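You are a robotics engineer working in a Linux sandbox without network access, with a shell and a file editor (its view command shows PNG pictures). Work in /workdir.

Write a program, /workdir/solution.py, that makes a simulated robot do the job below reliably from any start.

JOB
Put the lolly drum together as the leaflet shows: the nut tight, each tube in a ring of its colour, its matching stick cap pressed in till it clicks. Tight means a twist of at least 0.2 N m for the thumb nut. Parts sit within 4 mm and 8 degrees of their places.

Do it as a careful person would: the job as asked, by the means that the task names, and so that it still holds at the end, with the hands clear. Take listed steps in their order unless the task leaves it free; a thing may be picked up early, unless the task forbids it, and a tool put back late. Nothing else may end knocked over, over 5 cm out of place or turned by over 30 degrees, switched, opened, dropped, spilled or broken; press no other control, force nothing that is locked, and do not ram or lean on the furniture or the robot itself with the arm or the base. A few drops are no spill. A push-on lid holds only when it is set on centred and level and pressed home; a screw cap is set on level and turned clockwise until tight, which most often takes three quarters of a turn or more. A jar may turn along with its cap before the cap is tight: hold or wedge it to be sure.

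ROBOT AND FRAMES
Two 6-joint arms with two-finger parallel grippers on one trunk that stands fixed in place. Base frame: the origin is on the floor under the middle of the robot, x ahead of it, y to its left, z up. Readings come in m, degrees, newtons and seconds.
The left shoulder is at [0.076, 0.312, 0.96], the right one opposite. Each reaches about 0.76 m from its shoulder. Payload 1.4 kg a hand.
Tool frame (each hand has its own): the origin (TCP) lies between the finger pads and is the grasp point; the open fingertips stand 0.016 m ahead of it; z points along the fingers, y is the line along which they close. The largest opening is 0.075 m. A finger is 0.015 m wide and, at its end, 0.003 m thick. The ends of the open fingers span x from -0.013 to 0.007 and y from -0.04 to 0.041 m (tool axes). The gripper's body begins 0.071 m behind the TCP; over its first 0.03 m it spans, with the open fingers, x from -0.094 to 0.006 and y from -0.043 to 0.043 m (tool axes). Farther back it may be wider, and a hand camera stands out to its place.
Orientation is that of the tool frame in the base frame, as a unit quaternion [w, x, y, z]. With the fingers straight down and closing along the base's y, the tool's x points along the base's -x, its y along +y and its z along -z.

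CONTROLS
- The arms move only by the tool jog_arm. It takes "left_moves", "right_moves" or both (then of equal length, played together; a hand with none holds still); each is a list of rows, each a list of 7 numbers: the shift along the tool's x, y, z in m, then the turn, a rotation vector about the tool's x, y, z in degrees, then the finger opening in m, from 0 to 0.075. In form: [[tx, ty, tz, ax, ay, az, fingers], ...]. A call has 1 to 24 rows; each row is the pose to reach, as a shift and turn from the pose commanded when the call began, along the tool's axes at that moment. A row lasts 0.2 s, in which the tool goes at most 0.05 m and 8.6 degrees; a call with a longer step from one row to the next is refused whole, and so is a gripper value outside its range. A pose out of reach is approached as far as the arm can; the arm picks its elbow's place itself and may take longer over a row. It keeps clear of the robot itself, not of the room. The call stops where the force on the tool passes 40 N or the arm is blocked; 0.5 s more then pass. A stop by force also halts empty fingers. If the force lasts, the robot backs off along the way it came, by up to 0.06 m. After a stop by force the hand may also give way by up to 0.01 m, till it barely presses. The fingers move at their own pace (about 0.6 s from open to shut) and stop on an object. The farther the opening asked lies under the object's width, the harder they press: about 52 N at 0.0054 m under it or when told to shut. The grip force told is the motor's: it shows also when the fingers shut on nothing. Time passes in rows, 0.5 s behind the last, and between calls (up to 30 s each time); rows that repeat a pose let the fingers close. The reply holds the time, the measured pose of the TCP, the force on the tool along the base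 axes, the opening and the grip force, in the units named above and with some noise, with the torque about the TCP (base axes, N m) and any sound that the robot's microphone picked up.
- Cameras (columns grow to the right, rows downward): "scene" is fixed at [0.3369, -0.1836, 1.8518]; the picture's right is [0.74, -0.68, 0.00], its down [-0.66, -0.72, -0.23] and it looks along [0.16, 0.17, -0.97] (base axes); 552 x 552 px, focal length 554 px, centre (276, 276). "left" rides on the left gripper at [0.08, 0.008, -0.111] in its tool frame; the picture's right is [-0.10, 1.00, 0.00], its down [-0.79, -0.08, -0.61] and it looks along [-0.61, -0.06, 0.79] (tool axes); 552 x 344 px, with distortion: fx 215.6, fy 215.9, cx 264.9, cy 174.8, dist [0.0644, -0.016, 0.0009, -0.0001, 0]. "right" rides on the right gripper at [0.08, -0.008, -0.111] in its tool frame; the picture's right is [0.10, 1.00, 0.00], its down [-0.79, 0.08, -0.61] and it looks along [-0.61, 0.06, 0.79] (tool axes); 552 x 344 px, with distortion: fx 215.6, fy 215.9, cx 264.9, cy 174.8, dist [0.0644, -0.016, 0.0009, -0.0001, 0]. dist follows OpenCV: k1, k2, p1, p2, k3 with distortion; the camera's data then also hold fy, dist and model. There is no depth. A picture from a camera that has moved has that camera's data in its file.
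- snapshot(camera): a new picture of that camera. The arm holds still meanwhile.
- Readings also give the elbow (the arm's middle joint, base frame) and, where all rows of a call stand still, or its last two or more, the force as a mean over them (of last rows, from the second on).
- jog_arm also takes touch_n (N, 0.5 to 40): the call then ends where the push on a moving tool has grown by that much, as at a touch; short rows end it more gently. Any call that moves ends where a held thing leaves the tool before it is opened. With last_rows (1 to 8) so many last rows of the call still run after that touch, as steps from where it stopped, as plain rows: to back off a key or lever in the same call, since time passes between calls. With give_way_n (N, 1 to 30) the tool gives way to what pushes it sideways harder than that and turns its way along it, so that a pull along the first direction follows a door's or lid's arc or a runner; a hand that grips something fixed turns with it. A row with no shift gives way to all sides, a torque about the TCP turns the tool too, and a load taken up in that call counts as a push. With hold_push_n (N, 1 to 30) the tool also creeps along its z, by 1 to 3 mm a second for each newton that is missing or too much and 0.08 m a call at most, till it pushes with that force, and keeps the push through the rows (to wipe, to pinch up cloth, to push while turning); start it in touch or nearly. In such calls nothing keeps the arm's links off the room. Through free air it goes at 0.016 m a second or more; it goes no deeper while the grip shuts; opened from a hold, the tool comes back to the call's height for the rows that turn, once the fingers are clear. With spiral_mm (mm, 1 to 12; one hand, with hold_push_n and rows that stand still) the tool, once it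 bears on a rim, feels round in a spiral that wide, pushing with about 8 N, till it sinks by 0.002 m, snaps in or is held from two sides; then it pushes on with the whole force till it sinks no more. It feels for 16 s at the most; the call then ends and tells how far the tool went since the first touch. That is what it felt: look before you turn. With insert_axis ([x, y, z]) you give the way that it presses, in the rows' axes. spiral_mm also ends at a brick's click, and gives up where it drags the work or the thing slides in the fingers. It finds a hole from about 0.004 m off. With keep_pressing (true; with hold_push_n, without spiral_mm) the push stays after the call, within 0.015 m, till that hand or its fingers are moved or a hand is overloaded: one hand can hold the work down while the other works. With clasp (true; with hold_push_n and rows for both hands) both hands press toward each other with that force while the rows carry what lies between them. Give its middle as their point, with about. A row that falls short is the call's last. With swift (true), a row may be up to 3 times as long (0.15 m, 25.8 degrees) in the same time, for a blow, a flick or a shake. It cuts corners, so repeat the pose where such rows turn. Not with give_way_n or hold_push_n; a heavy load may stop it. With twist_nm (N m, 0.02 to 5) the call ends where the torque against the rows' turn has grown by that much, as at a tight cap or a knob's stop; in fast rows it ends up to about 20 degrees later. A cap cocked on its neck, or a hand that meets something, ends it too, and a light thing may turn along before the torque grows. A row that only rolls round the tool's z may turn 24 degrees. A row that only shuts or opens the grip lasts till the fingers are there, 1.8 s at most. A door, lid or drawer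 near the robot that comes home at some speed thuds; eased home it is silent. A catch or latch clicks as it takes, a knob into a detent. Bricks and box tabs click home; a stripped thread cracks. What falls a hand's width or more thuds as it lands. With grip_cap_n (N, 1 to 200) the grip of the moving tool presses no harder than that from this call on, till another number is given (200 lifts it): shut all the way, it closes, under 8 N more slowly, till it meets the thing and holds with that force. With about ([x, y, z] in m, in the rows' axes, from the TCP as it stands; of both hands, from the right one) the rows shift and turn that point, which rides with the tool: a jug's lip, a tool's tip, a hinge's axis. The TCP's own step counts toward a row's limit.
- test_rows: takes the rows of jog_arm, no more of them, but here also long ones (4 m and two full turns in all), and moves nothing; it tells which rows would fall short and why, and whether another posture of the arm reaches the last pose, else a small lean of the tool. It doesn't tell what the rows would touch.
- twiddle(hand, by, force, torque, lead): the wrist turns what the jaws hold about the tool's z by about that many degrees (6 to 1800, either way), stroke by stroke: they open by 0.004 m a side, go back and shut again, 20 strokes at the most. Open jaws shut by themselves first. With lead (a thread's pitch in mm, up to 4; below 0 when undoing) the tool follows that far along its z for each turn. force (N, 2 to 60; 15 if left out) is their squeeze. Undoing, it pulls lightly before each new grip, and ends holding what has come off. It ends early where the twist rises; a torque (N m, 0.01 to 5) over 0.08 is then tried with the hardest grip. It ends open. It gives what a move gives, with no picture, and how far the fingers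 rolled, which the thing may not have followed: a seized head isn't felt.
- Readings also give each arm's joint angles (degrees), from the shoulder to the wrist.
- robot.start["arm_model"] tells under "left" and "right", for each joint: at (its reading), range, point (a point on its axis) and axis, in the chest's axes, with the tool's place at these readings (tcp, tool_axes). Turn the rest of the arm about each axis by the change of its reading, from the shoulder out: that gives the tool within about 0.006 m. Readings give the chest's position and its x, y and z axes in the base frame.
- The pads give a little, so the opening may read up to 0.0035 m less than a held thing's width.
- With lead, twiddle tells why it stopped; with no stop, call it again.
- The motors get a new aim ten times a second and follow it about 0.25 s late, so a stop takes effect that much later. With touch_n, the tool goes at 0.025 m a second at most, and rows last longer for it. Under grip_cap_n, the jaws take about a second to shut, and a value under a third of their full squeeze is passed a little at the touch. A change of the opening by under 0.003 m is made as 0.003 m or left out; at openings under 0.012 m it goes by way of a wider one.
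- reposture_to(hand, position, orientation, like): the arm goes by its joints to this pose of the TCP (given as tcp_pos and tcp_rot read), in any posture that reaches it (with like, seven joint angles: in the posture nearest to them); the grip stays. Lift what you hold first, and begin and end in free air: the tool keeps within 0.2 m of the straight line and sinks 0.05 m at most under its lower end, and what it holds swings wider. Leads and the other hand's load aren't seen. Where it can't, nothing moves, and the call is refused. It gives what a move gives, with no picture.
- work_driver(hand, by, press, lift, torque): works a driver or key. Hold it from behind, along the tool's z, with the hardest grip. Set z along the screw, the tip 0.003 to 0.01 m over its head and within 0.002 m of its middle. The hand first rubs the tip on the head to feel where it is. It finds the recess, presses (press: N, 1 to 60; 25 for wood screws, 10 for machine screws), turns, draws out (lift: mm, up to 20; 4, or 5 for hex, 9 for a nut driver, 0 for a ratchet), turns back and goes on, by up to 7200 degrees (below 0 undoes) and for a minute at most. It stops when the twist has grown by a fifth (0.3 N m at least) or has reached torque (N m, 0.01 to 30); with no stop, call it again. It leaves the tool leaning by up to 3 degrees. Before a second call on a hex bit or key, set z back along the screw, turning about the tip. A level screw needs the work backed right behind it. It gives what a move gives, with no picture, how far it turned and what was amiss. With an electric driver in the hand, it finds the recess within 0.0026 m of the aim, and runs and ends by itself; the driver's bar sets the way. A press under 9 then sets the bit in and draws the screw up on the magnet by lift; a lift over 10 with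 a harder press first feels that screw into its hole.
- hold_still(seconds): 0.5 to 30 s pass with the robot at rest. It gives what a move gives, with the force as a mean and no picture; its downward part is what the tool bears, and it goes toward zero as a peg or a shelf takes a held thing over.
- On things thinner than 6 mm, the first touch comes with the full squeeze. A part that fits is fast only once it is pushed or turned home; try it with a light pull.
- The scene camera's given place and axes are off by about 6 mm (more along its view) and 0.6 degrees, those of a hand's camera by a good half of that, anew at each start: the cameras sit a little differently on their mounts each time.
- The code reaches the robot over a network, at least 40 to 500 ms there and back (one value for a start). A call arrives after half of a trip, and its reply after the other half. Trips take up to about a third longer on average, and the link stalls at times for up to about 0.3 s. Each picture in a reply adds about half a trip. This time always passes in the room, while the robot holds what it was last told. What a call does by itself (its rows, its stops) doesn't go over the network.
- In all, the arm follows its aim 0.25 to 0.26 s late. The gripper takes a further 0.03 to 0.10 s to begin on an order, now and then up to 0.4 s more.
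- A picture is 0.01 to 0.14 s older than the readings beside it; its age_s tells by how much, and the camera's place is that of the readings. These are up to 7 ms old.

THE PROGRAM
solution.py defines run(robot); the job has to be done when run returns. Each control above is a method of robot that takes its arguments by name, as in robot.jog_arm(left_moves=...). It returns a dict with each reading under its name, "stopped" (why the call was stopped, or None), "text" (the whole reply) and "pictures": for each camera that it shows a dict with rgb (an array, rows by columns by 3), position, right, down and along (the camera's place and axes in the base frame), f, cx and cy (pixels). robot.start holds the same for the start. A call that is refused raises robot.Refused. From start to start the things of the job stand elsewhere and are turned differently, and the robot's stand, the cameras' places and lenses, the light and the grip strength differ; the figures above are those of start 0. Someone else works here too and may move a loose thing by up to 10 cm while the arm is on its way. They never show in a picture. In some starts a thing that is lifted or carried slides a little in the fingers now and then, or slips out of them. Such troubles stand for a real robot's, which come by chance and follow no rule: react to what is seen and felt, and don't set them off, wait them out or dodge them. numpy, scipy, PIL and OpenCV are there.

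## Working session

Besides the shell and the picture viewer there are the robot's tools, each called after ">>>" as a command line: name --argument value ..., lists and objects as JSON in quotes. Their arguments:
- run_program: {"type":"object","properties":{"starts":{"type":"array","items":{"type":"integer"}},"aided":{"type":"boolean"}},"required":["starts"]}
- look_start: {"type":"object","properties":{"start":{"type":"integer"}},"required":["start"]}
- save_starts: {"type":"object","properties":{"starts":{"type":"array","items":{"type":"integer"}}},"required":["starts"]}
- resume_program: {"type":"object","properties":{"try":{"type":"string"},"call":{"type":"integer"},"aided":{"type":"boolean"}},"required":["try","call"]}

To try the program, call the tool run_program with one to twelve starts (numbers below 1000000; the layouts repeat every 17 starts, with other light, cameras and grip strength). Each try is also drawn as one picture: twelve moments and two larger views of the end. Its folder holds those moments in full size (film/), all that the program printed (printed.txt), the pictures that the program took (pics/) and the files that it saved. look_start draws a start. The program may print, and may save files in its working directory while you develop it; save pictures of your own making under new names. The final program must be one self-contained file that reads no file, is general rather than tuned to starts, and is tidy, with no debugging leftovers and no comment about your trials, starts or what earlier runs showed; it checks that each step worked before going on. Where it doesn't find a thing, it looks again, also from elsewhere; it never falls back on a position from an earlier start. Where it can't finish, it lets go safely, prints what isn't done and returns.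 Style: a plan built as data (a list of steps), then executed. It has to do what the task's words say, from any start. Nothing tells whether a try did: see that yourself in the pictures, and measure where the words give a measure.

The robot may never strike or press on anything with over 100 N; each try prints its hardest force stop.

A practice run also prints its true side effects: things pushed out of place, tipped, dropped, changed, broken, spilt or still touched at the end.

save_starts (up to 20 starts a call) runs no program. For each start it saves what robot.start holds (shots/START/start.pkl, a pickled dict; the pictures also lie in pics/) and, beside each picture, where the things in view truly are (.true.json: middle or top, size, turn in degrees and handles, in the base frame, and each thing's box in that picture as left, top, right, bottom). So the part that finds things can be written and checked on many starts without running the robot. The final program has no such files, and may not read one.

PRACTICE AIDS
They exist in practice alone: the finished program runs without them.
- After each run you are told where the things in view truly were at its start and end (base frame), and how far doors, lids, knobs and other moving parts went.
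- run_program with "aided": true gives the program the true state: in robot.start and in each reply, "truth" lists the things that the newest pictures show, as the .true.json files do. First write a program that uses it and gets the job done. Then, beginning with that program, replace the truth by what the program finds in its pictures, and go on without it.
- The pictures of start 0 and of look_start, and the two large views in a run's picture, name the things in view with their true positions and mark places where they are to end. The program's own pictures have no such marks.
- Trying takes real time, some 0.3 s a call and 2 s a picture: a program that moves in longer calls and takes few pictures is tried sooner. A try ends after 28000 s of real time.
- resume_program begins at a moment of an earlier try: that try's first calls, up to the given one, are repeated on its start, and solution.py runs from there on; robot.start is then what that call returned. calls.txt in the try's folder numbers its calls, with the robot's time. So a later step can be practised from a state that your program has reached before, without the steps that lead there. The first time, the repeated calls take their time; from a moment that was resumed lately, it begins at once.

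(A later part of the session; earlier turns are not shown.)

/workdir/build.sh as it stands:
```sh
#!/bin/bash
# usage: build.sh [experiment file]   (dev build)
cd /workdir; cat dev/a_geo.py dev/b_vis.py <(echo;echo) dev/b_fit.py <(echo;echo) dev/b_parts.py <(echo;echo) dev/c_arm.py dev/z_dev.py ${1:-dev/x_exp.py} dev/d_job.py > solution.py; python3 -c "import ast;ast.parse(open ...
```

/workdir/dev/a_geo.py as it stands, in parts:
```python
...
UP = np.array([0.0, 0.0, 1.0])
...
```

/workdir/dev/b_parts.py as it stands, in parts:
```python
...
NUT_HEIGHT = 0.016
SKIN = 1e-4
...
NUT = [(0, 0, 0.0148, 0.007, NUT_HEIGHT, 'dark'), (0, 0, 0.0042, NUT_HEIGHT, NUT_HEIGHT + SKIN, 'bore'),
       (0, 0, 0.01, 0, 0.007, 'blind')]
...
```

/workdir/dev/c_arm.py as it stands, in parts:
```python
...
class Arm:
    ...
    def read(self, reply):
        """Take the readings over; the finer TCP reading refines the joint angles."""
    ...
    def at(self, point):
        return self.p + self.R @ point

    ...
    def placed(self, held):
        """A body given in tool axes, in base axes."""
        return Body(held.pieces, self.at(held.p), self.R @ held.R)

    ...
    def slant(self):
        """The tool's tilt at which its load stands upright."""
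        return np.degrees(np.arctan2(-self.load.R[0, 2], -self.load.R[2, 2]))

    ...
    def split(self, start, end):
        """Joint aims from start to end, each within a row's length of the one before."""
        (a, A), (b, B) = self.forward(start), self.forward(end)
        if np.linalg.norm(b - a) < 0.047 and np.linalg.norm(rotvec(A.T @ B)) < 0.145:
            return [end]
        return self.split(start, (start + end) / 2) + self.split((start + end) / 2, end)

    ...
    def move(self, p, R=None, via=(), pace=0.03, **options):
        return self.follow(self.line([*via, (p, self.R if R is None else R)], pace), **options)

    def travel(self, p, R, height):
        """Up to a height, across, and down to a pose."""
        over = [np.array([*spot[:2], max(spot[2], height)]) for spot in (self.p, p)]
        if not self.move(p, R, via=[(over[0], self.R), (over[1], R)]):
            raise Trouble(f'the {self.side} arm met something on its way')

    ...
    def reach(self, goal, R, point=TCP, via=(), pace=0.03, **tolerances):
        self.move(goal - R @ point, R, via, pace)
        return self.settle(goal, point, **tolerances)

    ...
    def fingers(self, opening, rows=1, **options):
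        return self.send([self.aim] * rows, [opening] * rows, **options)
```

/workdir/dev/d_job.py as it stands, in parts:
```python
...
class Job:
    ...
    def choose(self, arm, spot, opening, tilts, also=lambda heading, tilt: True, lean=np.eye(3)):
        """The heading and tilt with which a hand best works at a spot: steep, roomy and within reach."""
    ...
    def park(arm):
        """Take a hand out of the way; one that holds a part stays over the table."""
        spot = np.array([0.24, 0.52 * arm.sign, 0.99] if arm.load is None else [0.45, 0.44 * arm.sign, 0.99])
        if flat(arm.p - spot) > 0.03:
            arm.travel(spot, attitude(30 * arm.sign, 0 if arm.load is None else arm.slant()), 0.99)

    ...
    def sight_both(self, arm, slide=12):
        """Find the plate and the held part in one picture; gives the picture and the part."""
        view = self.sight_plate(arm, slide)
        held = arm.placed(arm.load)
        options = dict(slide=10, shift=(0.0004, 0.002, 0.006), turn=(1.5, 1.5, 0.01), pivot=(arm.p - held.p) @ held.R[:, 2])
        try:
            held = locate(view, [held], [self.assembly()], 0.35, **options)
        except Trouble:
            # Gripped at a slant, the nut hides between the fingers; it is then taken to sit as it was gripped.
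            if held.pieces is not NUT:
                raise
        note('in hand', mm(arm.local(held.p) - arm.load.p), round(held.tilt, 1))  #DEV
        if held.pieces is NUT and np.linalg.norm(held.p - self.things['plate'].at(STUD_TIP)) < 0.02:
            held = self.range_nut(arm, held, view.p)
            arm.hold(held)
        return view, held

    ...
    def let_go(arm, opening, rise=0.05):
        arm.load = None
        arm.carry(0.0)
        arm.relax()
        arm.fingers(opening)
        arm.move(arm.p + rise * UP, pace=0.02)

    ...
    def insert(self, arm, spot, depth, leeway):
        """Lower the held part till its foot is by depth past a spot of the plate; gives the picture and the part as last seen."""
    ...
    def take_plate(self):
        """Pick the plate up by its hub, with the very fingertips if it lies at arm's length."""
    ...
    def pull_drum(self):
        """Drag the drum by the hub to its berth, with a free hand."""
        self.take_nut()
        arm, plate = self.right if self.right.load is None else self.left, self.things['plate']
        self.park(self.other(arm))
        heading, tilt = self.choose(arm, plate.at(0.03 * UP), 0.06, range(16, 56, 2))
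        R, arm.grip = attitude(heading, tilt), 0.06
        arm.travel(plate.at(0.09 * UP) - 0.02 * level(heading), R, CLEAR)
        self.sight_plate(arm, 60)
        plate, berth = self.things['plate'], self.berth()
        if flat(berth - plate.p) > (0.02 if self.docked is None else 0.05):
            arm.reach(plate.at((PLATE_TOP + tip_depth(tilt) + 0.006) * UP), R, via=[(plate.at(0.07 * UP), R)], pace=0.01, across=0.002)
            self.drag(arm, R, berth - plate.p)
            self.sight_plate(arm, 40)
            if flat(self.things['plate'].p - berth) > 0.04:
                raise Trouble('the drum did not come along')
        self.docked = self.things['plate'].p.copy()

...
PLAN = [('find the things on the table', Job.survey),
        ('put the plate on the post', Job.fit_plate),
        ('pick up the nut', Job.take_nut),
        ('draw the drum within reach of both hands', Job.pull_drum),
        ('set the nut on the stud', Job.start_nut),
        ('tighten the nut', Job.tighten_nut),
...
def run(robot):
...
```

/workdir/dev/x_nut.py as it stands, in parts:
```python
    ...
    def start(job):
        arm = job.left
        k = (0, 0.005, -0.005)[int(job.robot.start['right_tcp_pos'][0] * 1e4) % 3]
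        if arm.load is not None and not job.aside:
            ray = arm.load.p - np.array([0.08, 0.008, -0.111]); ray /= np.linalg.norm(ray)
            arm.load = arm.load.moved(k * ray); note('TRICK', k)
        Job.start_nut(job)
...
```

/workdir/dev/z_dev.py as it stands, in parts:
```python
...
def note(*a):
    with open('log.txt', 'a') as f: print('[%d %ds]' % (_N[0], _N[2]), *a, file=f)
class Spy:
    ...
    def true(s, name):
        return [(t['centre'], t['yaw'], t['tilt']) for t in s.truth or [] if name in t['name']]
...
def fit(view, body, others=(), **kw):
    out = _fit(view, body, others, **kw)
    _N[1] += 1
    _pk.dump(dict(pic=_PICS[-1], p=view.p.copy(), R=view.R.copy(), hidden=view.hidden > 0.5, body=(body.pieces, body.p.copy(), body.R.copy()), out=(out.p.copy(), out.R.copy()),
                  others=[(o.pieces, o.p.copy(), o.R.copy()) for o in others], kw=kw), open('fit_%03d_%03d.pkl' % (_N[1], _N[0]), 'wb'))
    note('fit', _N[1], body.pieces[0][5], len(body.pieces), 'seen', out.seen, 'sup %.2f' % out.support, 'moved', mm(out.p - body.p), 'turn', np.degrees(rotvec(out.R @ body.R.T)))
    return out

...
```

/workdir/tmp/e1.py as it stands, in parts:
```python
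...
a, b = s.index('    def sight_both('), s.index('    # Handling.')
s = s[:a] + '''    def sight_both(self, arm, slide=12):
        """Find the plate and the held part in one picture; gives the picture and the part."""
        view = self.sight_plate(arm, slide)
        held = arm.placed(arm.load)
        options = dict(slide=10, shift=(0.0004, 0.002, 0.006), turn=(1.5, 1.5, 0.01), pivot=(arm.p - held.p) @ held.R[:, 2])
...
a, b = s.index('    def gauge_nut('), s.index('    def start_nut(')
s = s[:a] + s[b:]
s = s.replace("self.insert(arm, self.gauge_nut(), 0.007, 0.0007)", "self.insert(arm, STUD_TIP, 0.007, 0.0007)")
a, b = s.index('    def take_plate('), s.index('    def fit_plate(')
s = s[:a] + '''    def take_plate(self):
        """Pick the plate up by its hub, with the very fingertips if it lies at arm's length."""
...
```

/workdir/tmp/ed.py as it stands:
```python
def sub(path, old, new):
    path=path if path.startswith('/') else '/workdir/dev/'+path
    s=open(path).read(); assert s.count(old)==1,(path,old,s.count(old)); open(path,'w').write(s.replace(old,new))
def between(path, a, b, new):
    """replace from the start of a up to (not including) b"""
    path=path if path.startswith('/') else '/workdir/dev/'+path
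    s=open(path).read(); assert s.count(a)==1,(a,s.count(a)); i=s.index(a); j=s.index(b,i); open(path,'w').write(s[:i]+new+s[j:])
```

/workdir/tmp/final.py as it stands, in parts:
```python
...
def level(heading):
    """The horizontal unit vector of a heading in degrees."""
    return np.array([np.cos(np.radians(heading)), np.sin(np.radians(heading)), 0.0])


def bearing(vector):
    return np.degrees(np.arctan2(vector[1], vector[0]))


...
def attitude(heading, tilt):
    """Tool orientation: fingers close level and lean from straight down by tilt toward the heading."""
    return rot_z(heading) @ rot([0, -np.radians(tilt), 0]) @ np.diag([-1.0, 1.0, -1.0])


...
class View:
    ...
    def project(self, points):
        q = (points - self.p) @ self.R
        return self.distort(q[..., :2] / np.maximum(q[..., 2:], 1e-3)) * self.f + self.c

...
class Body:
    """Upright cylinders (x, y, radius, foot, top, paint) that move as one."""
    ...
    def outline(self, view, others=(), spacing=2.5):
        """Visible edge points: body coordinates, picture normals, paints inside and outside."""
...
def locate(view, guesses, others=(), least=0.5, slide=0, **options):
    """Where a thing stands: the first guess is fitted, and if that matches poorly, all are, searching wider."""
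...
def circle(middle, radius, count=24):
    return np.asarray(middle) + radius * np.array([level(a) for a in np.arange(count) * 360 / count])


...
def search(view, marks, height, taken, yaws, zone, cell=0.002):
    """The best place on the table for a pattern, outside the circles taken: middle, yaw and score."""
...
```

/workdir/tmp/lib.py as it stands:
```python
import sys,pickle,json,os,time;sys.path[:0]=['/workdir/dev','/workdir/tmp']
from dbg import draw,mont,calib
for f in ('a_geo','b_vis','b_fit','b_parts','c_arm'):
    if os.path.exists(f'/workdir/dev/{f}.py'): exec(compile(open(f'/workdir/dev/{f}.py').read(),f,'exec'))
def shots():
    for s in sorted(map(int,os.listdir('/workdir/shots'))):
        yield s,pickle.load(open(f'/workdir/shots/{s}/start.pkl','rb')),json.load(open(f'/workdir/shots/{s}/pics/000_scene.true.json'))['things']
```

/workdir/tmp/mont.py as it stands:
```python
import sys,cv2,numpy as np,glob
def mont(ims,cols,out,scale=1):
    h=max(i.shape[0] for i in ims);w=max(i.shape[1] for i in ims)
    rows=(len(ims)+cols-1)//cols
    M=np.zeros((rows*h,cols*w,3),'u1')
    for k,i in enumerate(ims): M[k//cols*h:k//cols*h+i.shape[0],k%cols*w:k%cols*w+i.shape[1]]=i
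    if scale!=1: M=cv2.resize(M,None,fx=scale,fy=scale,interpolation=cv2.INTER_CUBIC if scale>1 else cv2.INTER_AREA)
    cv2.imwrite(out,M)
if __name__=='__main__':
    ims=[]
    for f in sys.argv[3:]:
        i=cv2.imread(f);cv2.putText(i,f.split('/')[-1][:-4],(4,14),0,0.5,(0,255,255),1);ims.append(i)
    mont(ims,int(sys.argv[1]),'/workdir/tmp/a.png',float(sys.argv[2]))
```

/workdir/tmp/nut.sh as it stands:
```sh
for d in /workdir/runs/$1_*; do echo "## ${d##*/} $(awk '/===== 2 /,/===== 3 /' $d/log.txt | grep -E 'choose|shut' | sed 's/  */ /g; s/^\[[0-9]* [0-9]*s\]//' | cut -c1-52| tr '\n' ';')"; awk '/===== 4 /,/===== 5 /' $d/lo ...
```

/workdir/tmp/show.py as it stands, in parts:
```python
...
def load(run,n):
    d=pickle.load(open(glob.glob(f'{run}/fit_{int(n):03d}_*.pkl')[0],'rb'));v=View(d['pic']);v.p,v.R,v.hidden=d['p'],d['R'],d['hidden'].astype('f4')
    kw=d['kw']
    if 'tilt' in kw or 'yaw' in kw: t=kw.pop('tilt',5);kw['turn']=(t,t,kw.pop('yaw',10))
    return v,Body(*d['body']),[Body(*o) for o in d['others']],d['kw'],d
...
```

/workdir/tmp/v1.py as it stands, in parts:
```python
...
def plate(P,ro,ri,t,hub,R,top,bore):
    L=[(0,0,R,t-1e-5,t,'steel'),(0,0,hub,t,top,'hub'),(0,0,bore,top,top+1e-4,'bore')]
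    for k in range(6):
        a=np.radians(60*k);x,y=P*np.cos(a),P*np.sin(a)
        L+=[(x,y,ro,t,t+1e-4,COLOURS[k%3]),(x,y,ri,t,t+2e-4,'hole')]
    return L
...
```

```bash
cd /workdir && awk '/===== 4 /,/===== 5 /' runs/040_start202/log.txt | grep -vE "fit [0-9]+ steel|dark 3 seen [0-9]+ sup (1.00|0.[89].) .*turn \[ ?-?0\. +-?0\. +-?0\.\]" | sed 's/  */ /g' | cut -c1-130 | head -60; cat tmp/show.py
```

```text
[64 123s] ===== 4 start 0.0
[64 123s] TRICK -0.005
[66 130s] choose left [472.2 -2.6 885.5] [ 44. -36. 44.] ahead -36
[68 135s] fit 22 dark 3 seen 18 sup 0.33 moved [ 0.2 0.4 -4.2] turn [0.3 0.3 0. ]
[68 135s] fit 23 dark 3 seen 17 sup 0.31 moved [ 0.2 0.3 -4.2] turn [0.3 0.2 0. ]
[68 135s] in hand [-0. -0. -0.] 0.6
[70 138s] fit 25 dark 3 seen 18 sup 0.33 moved [ 0.1 0.4 -4.5] turn [0.4 0.3 0. ]
[70 138s] fit 26 dark 3 seen 19 sup 0.35 moved [ 0.2 0.4 -4.4] turn [0.3 0.2 0. ]
[70 138s] in hand [3.1 0.4 3.2] 0.6
[72 144s] fit 29 dark 3 seen 0 sup 0.00 moved [0. 0. 0.] turn [0. 0. 0.]
[72 144s] fit 31 dark 3 seen 1 sup 0.12 moved [ 0.1 -0. -0. ] turn [0. 0. 0.]
[72 144s] fit 32 dark 3 seen 6 sup 0.43 moved [-2. 1. 1.3] turn [-0. -0. -0.]
[72 144s] ranged 44 13 1.0 3.4 0.3
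[72 144s] off [ 4.1 -3. 0.1] [ 4. -3.] T [ 5. -3. 40.] tilt 0
[77 151s] fit 34 dark 3 seen 19 sup 0.37 moved [0.1 0.3 0.5] turn [0.2 0.1 0. ]
[77 151s] fit 35 dark 3 seen 19 sup 0.37 moved [0.1 0.3 0.5] turn [0.2 0.1 0. ]
[77 151s] in hand [-0.3 0.3 -0.4] 0.6
[78 151s] fit 37 dark 3 seen 3 sup 0.33 moved [ 0.3 -0.1 1. ] turn [-0. 0. -0.]
[78 151s] fit 39 dark 3 seen 4 sup 0.31 moved [-1.9 0.9 1.1] turn [-0. 0. 0.]
[78 151s] fit 40 dark 3 seen 0 sup 0.00 moved [0. 0. 0.] turn [0. 0. 0.]
[78 151s] fit 41 dark 3 seen 6 sup 0.30 moved [ 1.2 -0.5 0.7] turn [-0. 0. 0.]
[78 151s] ranged 44 7 0.88 0.2 2.2
[78 151s] off [ 0. -1.1 5.1] [-0.7 -0.5] T [ 1. -2. 45.] tilt 0
[82 157s] fit 43 dark 3 seen 18 sup 0.34 moved [ 0. 0.2 -0.3] turn [0.2 0.1 0. ]
[82 157s] fit 44 dark 3 seen 20 sup 0.28 moved [ 1.1 1.6 -0.5] turn [ 0.6 0.3 -0. ]
[82 157s] in hand [-0. -0. -0.] 0.3
[83 157s] fit 48 dark 3 seen 6 sup 0.40 moved [-2.1 1. 1. ] turn [-0. -0. -0.]
[83 157s] fit 49 dark 3 seen 0 sup 0.00 moved [ 1.4 -0.5 0.8] turn [-0. 0. 0.]
[83 157s] fit 50 dark 3 seen 4 sup 0.22 moved [ 0.8 -0.4 0.4] turn [-0. 0. 0.]
[83 157s] ranged 44 12 1.0 0.3 1.6
[83 157s] off [ 0.7 -0.6 4.7] [-0. -0.1] T [ 1. -1. 45.] tilt 0
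[84 161s] lowered 15.7 11.3 [-3.1 3.2 0.3]
[85 161s] fit 52 dark 3 seen 19 sup 0.28 moved [ 0.7 1.2 -0.6] turn [ 0.6 0.5 -0. ]
[85 161s] fit 53 dark 3 seen 19 sup 0.28 moved [ 0.8 1.3 -0.6] turn [ 0.6 0.5 -0. ]
[85 161s] in hand [ 0. -0. 0.] 1.4
[86 161s] fit 55 dark 3 seen 9 sup 0.64 moved [0. 0. 0.8] turn [-0. 0. 0.]
[86 161s] fit 57 dark 3 seen 7 sup 0.47 moved [-2.5 1.1 1.1] turn [-0. 0. 0.]
[86 161s] fit 58 dark 3 seen 0 sup 0.00 moved [0. 0. 0.] turn [0. 0. 0.]
[86 161s] fit 59 dark 3 seen 4 sup 0.22 moved [ 0.5 -0.2 0.1] turn [-0. 0. 0.]
[86 161s] ranged 44 10 1.0 0.0 2.0
[86 161s] landed [-0.7 0.9 -5.7] T [ 0. 0. 34.] tilt 1
[90 167s] nut gap [0.3 0.1 6.6] -92.6 [([0.476, -0.009, 0.855], -122.0, 0)] [([0.476, -0.009, 0.787], -95.0, 0)]
# python3 tmp/show.py RUNDIR cols scale n1 n2+n3 ...   overlays of logged fits -> tmp/a.png
exec(open('/workdir/tmp/lib.py').read())
import glob
def load(run,n):
    d=pickle.load(open(glob.glob(f'{run}/fit_{int(n):03d}_*.pkl')[0],'rb'));v=View(d['pic']);v.p,v.R,v.hidden=d['p'],d['R'],d['hidden'].astype('f4')
    kw=d['kw']
    if 'tilt' in kw or 'yaw' in kw: t=kw.pop('tilt',5);kw['turn']=(t,t,kw.pop('yaw',10))
    return v,Body(*d['body']),[Body(*o) for o in d['others']],d['kw'],d
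if __name__=='__main__':
    run=sys.argv[1];S=float(sys.argv[3]);ims=[]
    for g in sys.argv[4:]:
        bs=[]
        for n in g.split('+'):
            v,b,o,kw,d=load(run,n);bs.append(fit(v,b,o,**kw))
        im=draw(v,bs,2,label=g)
        cs,_=cv2.findContours(cv2.resize(v.hidden.astype('u1'),None,fx=2,fy=2),cv2.RETR_LIST,cv2.CHAIN_APPROX_NONE);cv2.drawContours(im,cs,-1,(0,200,200),1)
        ims.append(im[:520] if im.shape[0]<700 else im)
    mont(ims,int(sys.argv[2]),'/workdir/tmp/a.png',S/2)
```

```bash
cd /workdir && cat > tmp/sv4.py <<'E'
exec(open('/workdir/tmp/lib.py').read())
import glob
from show import load
def crop(run,n,h=36,S=5,**over):
    v,b,o,kw,d=load(run,n); r=fit(v,b,o,**{**kw,**over})
    x,y=v.project(r.at((0,0,.004))[None])[0].astype(int)
    raw=v.rgb**0.7
    i=cv2.resize(np.clip(raw[y-h:y+h,x-h:x+h,::-1]*255,0,255).astype('u1'),None,fx=S,fy=S,interpolation=cv2.INTER_CUBIC)
    P=lambda q:tuple(np.rint((q-(x-h,y-h)+.5)*S).astype(int).tolist())
    for q in v.project(r.at(r.outline(v,o)[0])): cv2.circle(i,P(q),1,(0,255,255),-1)
    i=i[::-1,::-1].copy(); cv2.putText(i,'%s %s %.2f'%(run[-3:],n,r.support),(4,14),0,.5,(0,255,0),1); return i
if __name__=='__main__':
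    import mont as M; M.mont([crop('/workdir/runs/'+a.split(':')[0],a.split(':')[1]) for a in sys.argv[2:]],int(sys.argv[1]),'/workdir/tmp/a.png')
E
python3 tmp/sv4.py 4 040_start202:22 040_start202:34 040_start202:52 040_start202:56 $(for s in 219 134 83 123; do n=$(awk '/===== 4 /,/landed/' runs/040_start$s/log.txt | grep -B1 "in hand" | grep fit | tail -1 | awk '{print $4}'); echo 040_start$s:$n; done); grep -B1 "in hand" runs/040_start{219,134,83,90,123}/log.txt | grep -o "start[0-9]*\|sup [0-9.]*" | tr '\n' ' ' | sed 's/start[0-9]* start/start/g; s/sup //g' | cut -c1-700
```

```text
start219 0.30 start219 0.30 start219 0.29 start219 0.28 start134 0.76 start134 0.76 start134 0.76 start134 0.70 start83 0.74 start83 0.72 start83 0.68 start83 0.67 start83 0.70 start90 0.70 start90 0.71 start90 0.76 start90 0.79 start90 0.71 start90 0.81 start90 0.70 start123 0.48 start123 0.55 start123 0.69 start123 0.67 start123 0.66 start123 0.65 start123 
```

View /workdir/tmp/a.png

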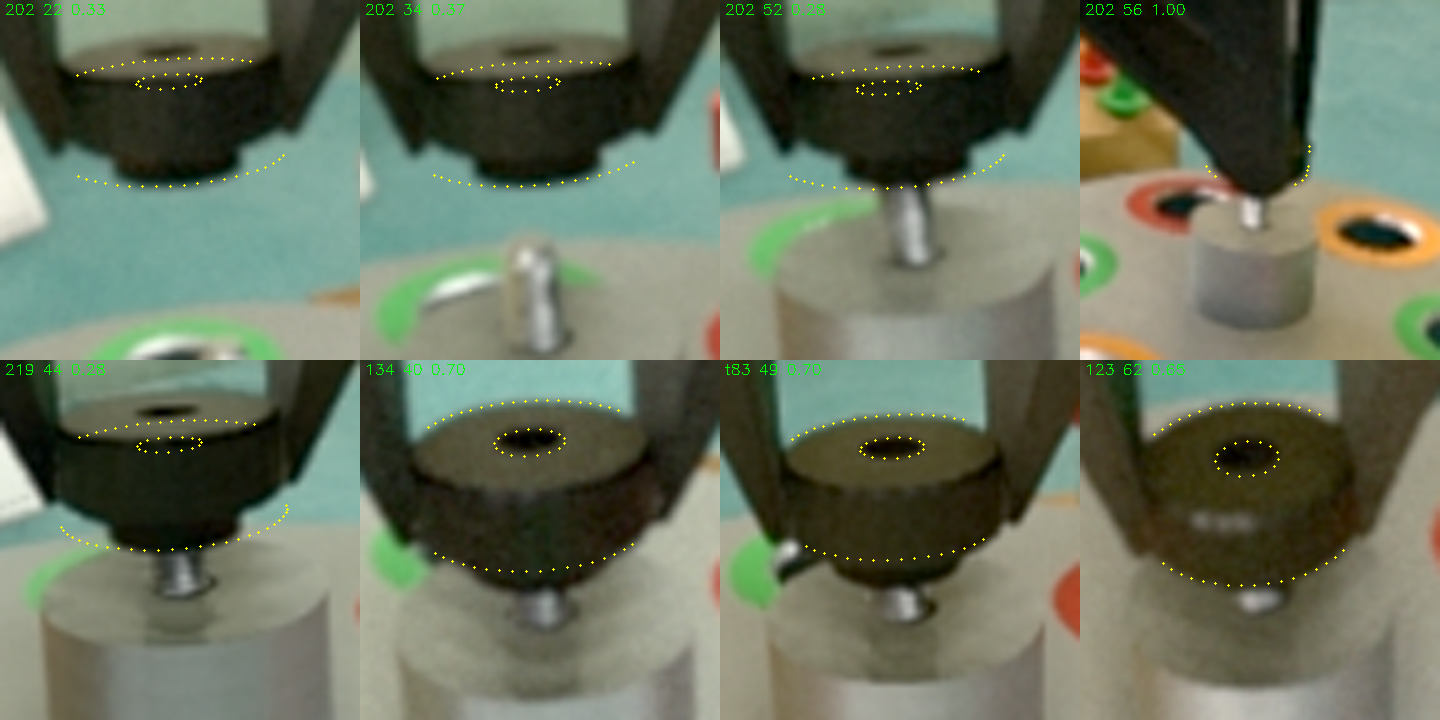

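```bash
cd /workdir; cat > tmp/nb.py <<'E'
exec(open('/workdir/tmp/lib.py').read())
import glob,re
from show import load
from multiprocessing import Pool
np.set_printoptions(precision=1,suppress=True,linewidth=200)
OLD=[(0, 0, 0.0148, 0.007, NUT_HEIGHT, 'dark'), (0, 0, 0.0042, NUT_HEIGHT, NUT_HEIGHT + SKIN, 'bore'),(0, 0, 0.01, 0, 0.007, 'blind')]
def new(k=.007,rb=.0084,rf=.0148,bore=.0038): return [(0, 0, 0.0148, k, NUT_HEIGHT, 'dark'), (0, 0, rb, 0, k, 'dark'),(0, 0, rf, NUT_HEIGHT, NUT_HEIGHT + SKIN, 'sheen'), (0, 0, bore, NUT_HEIGHT, NUT_HEIGHT + 2*SKIN, 'bore')]
M=[OLD,new(),new(.006),new(.005)]
def one(run):
    L=open(run+'/log.txt').read().split('\n'); out=[]; step=0; seen=set()
    for k,l in enumerate(L):
        m=re.search(r'===== (\d+)',l)
        if m: step=int(m[1])
        m=re.search(r'\[(\d+) .*fit (\d+) dark',l)
        if not m or m[1] in seen: continue
        seen.add(m[1])
        v,b,o,kw,d=load(run,m[2])
        kind='table' if step==2 else 'side' if kw.get('reaches')==(3,2.5,2) else 'held' if 'pivot' in kw else 'gap'
        F=[fit(v,Body(P,b.p,b.R),o,**kw) for P in M]
        ray=b.p-v.p; ray/=np.linalg.norm(ray); f=level(bearing(ray))
        out.append((kind,run[-12:],np.degrees(np.arcsin(-ray[2])),[(x.support,x.seen,(x.p-F[0].p)@f*1e3,(x.p-F[0].p)[2]*1e3) for x in F]))
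    return out
if __name__=='__main__':
    with Pool(6) as P: A=sum(P.map(one,[r for r in sorted(glob.glob('/workdir/runs/0[34][0-9]_*')) if glob.glob(r+'/fit_*') and os.path.exists(r+'/log.txt')]),[])
    for kind in ('table','held','side','gap'):
        for lo,hi in ((0,16),(16,24),(24,34),(34,90)):
            B=np.array([a[3] for a in A if a[0]==kind and lo<=a[2]<hi])
            if len(B): print(kind,lo,len(B),' | '.join('sup %.2f min %.2f n %2.0f d %4.1f±%.1f z %4.1f±%.1f'%(B[:,k,0].mean(),B[:,k,0].min(),B[:,k,1].mean(),B[:,k,2].mean(),B[:,k,2].std(),B[:,k,3].mean(),B[:,k,3].std()) for k in range(len(M))))
E
timeout 550 python3 tmp/nb.py
```

```text
table 24 10 sup 0.58 min 0.11 n 48 d  0.0±0.0 z  0.0±0.0 | sup 0.57 min 0.15 n 61 d  1.8±3.3 z -0.7±1.5 | sup 0.59 min 0.15 n 62 d  2.8±2.8 z -1.1±1.3 | sup 0.53 min 0.12 n 54 d  3.6±1.8 z -1.3±0.9
table 34 51 sup 0.84 min 0.60 n 59 d  0.0±0.0 z  0.0±0.0 | sup 0.78 min 0.56 n 67 d  0.3±0.3 z -0.3±0.2 | sup 0.78 min 0.53 n 66 d  2.0±0.4 z -1.4±0.5 | sup 0.75 min 0.48 n 64 d  3.7±0.8 z -2.6±0.9
held 16 36 sup 0.43 min 0.26 n 22 d  0.0±0.0 z  0.0±0.0 | sup 0.82 min 0.67 n 60 d -0.1±0.1 z  3.2±2.0 | sup 0.90 min 0.73 n 64 d -0.1±0.1 z  3.2±2.0 | sup 0.82 min 0.63 n 58 d -0.1±0.1 z  3.2±2.0
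held 24 53 sup 0.72 min 0.67 n 36 d  0.0±0.0 z  0.0±0.0 | sup 0.82 min 0.61 n 58 d -0.1±0.1 z  0.0±0.1 | sup 0.90 min 0.64 n 62 d -0.2±0.1 z  0.1±0.2 | sup 0.81 min 0.56 n 55 d -0.2±0.1 z  0.1±0.1
held 34 113 sup 0.77 min 0.45 n 38 d  0.0±0.0 z  0.0±0.0 | sup 0.67 min 0.39 n 42 d -0.1±0.1 z  0.1±0.3 | sup 0.68 min 0.35 n 43 d -0.2±0.2 z  0.3±0.4 | sup 0.57 min 0.33 n 36 d -0.2±0.2 z  0.4±0.4
side 16 13 sup 0.87 min 0.26 n 10 d  0.0±0.0 z  0.0±0.0 | sup 0.91 min 0.14 n 13 d  0.0±0.0 z  0.2±0.5 | sup 0.91 min 0.19 n 13 d  0.0±0.0 z  0.5±0.5 | sup 0.82 min 0.16 n 11 d  0.0±0.0 z  0.7±0.4
side 24 22 sup 0.94 min 0.64 n 11 d  0.0±0.0 z  0.0±0.0 | sup 0.94 min 0.80 n 13 d  0.0±0.0 z  0.1±0.2 | sup 0.92 min 0.58 n 13 d  0.0±0.0 z  0.5±0.3 | sup 0.86 min 0.27 n 11 d  0.0±0.0 z  0.7±0.4
gap 16 14 sup 0.83 min 0.79 n 73 d  0.0±0.0 z  0.0±0.0 | sup 0.84 min 0.78 n 99 d  0.0±0.0 z  0.1±0.1 | sup 0.86 min 0.82 n 99 d  0.1±0.0 z  0.2±0.1 | sup 0.73 min 0.69 n 83 d  0.1±0.0 z  0.2±0.1
gap 24 7 sup 0.82 min 0.80 n 70 d  0.0±0.0 z  0.0±0.0 | sup 0.79 min 0.74 n 88 d  0.0±0.0 z  0.1±0.0 | sup 0.80 min 0.69 n 88 d  0.1±0.0 z  0.3±0.1 | sup 0.70 min 0.60 n 75 d  0.1±0.0 z  0.3±0.1
gap 34 19 sup 0.85 min 0.76 n 69 d  0.0±0.0 z  0.0±0.0 | sup 0.74 min 0.63 n 74 d  0.0±0.0 z -0.0±0.1 | sup 0.72 min 0.59 n 73 d  0.0±0.0 z  0.2±0.3 | sup 0.59 min 0.47 n 60 d  0.0±0.1 z  0.2±0.5
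```

```bash
cd /workdir && cat > tmp/e2.py <<'E'
exec(open('/workdir/tmp/ed.py').read())
between('b_parts.py', "NUT = [", "\n\n\ndef tube", """NUT = [(0, 0, 0.0148, 0.007, NUT_HEIGHT, 'dark'), (0, 0, 0.0084, 0, 0.007, 'dark'),
       (0, 0, 0.0148, NUT_HEIGHT, NUT_HEIGHT + SKIN, 'sheen'), (0, 0, 0.0038, NUT_HEIGHT, NUT_HEIGHT + 2 * SKIN, 'bore')]""")
E
python3 tmp/e2.py; cat > tmp/sv5.py <<'E'
exec(open('/workdir/tmp/lib.py').read())
import glob,re
from show import load
ims=[]
for run in ['039_start202','039_start219','040_start202','040_start219','040_start83','040_start123']:
    run='/workdir/runs/'+run; L=open(run+'/log.txt').read(); L=L[L.index('===== 2'):L.index('===== 3')]
    seen=set()
    for c,n in re.findall(r'\[(\d+) .*fit (\d+) dark',L):
        if c in seen: continue
        seen.add(c)
        v,b,o,kw,d=load(run,n); old=Body(b.pieces,*d['out'])
        try: r=locate(v,[Body(NUT,b.p,b.R)],o,.2,**kw)
        except Trouble: r=Body(NUT,b.p)
        h,S=30,4; x,y=v.project(r.at((0,0,.008))[None])[0].astype(int); y=max(y,h)
        i=cv2.resize(np.clip(v.rgb[y-h:y+h,x-h:x+h,::-1]**.7*255,0,255).astype('u1'),None,fx=S,fy=S,interpolation=cv2.INTER_CUBIC)
        for q in v.project(r.at(r.outline(v,o)[0])): cv2.circle(i,tuple(np.rint((q-(x-h,y-h)+.5)*S).astype(int).tolist()),1,(0,255,255),-1)
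        i=i[::-1,::-1].copy(); cv2.putText(i,'%s %.2f %s'%(run[-3:],r.support,((r.p-old.p)*1e3).round()),(4,14),0,.45,(0,255,0),1); ims.append(i)
import mont as M; M.mont(ims,6,'/workdir/tmp/a.png')
E
python3 tmp/sv5.py
```

```text
(no output)
```

View /workdir/tmp/a.png

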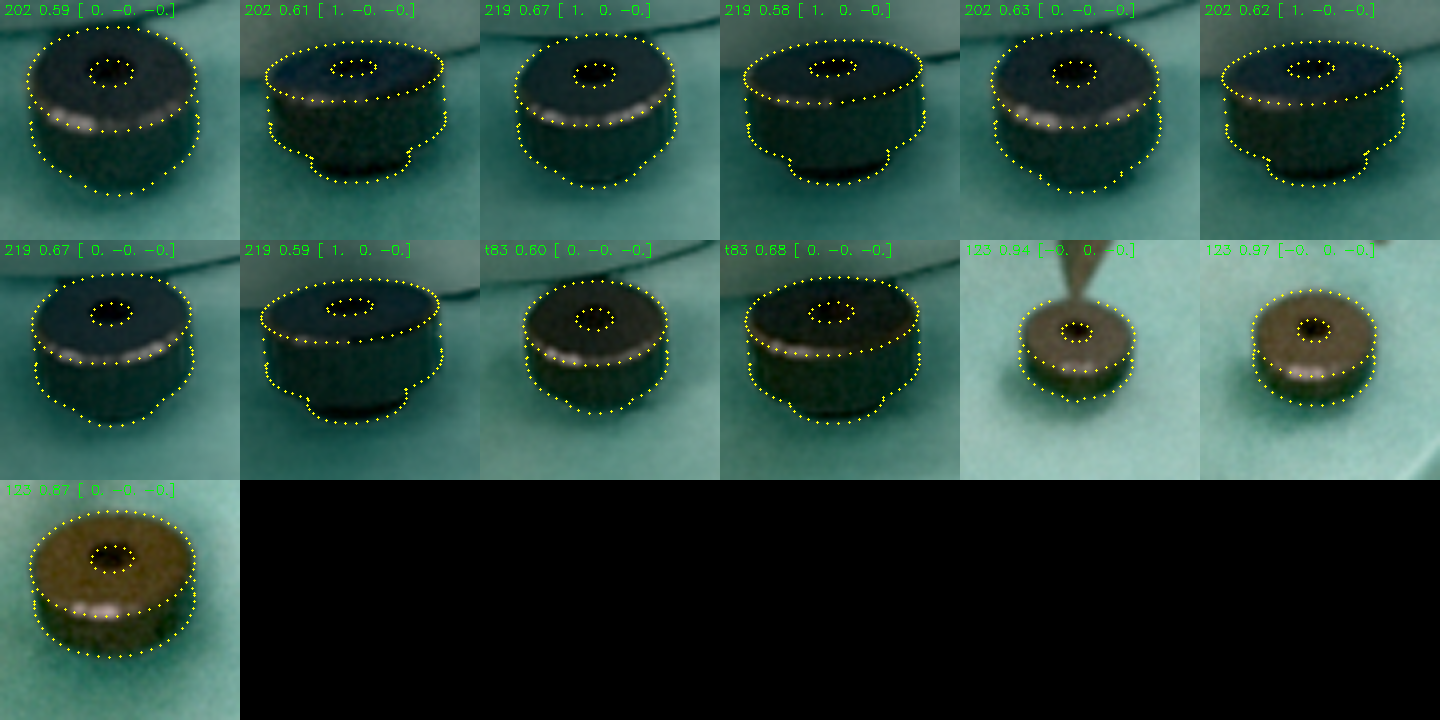

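```bash
cd /workdir && cat > tmp/e3.py <<'E'
exec(open('/workdir/tmp/ed.py').read())
sub('d_job.py', "# Gripped at a slant, the nut hides between the fingers; it is then taken to sit as it was gripped.", "# The nut may hardly show between the dark fingers; it is then taken to sit as it was gripped.")
sub('d_job.py', "self.choose(arm, plate.at(0.03 * UP), 0.06, range(16, 56, 2))", "self.choose(arm, plate.at(0.03 * UP), 0.06, range(16, 66, 2))")
E
python3 tmp/e3.py; cat > dev/x_far.py <<'E'
def shove(job):
    arm, old = job.left, job.things['plate']
    job.take_plate()
    held = arm.load; p0 = arm.source[0]; z = p0[2] + (arm.source[1] @ held.p)[2]
    k = int(job.robot.start['right_tcp_pos'][0] * 1e4) % 3
    way = (0, 8, 3)[k]; out = level(way); R = attitude(way, arm.slant())
    foot = arm.base + 0.645 * out; foot[2] = z
    arm.travel(foot + 0.03 * UP - R @ held.p, R, 0.86)
    arm.move(foot - 0.001 * UP - R @ held.p, R, pace=0.008, free=False)
    foot = arm.placed(held).p
    job.let_go(arm, 0.06, 0.03)
    R = attitude(way, 55); grip = 0.026 * UP - 0.009 * out
    arm.move(foot + grip + 0.03 * UP, R); arm.reach(foot + grip, R, pace=0.008, across=0.002); arm.fingers(0.0)
    goal = arm.base + ((0.692, 0.682, 0.675)[k] - 0.009) * out; goal[2] = arm.p[2] + 0.003
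    arm.move(goal, R, pace=0.008, free=False, pull=3 * out)
    job.let_go(arm, 0.06, 0.05); job.park(arm); job.park(job.right)
    job.robot.snapshot(camera='scene'); note('TRICK', k, job.robot.true('plate'))
    job.things['plate'] = old
def dev_start(job):
    del PLAN[5:]
    PLAN.insert(1, ('shove', shove))
    job.finish = lambda: None
    return job, 0
def save_state(job, tag): pass
E
./build.sh dev/x_far.py | grep -v unused
```

```text
never used load_state
```

```bash
cd /workdir && ls && ls dev && cat dev/x_far.py
```

```text
build.sh
dev
final.sh
old
pics
runs
shots
solution.py
start0
tmp
a_geo.py
b_fit.py
b_parts.py
b_vis.py
base0.py
c_arm.py
d_job.py
dbg.py
e1.py
e10.py
e11.py
e12.py
e13.py
e2.py
e3.py
e4.py
e5.py
e6.py
e7.py
e8.py
e9.py
head.py
old_job.py
vis.py
x_exp.py
x_far.py
x_nut.py
x_side.py
z_dev.py
def shove(job):
    arm, old = job.left, job.things['plate']
    job.take_plate()
    held = arm.load; p0 = arm.source[0]; z = p0[2] + (arm.source[1] @ held.p)[2]
    k = int(job.robot.start['right_tcp_pos'][0] * 1e4) % 3
    way = (0, 8, 3)[k]; out = level(way); R = attitude(way, arm.slant())
    foot = arm.base + 0.645 * out; foot[2] = z
    arm.travel(foot + 0.03 * UP - R @ held.p, R, 0.86)
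    arm.move(foot - 0.001 * UP - R @ held.p, R, pace=0.008, free=False)
    foot = arm.placed(held).p
    job.let_go(arm, 0.06, 0.03)
    R = attitude(way, 55); grip = 0.026 * UP - 0.009 * out
    arm.move(foot + grip + 0.03 * UP, R); arm.reach(foot + grip, R, pace=0.008, across=0.002); arm.fingers(0.0)
    goal = arm.base + ((0.692, 0.682, 0.675)[k] - 0.009) * out; goal[2] = arm.p[2] + 0.003
    arm.move(goal, R, pace=0.008, free=False, pull=3 * out)
    job.let_go(arm, 0.06, 0.05); job.park(arm); job.park(job.right)
    job.robot.snapshot(camera='scene'); note('TRICK', k, job.robot.true('plate'))
    job.things['plate'] = old
def dev_start(job):
    del PLAN[5:]
    PLAN.insert(1, ('shove', shove))
    job.finish = lambda: None
    return job, 0
def save_state(job, tag): pass
```

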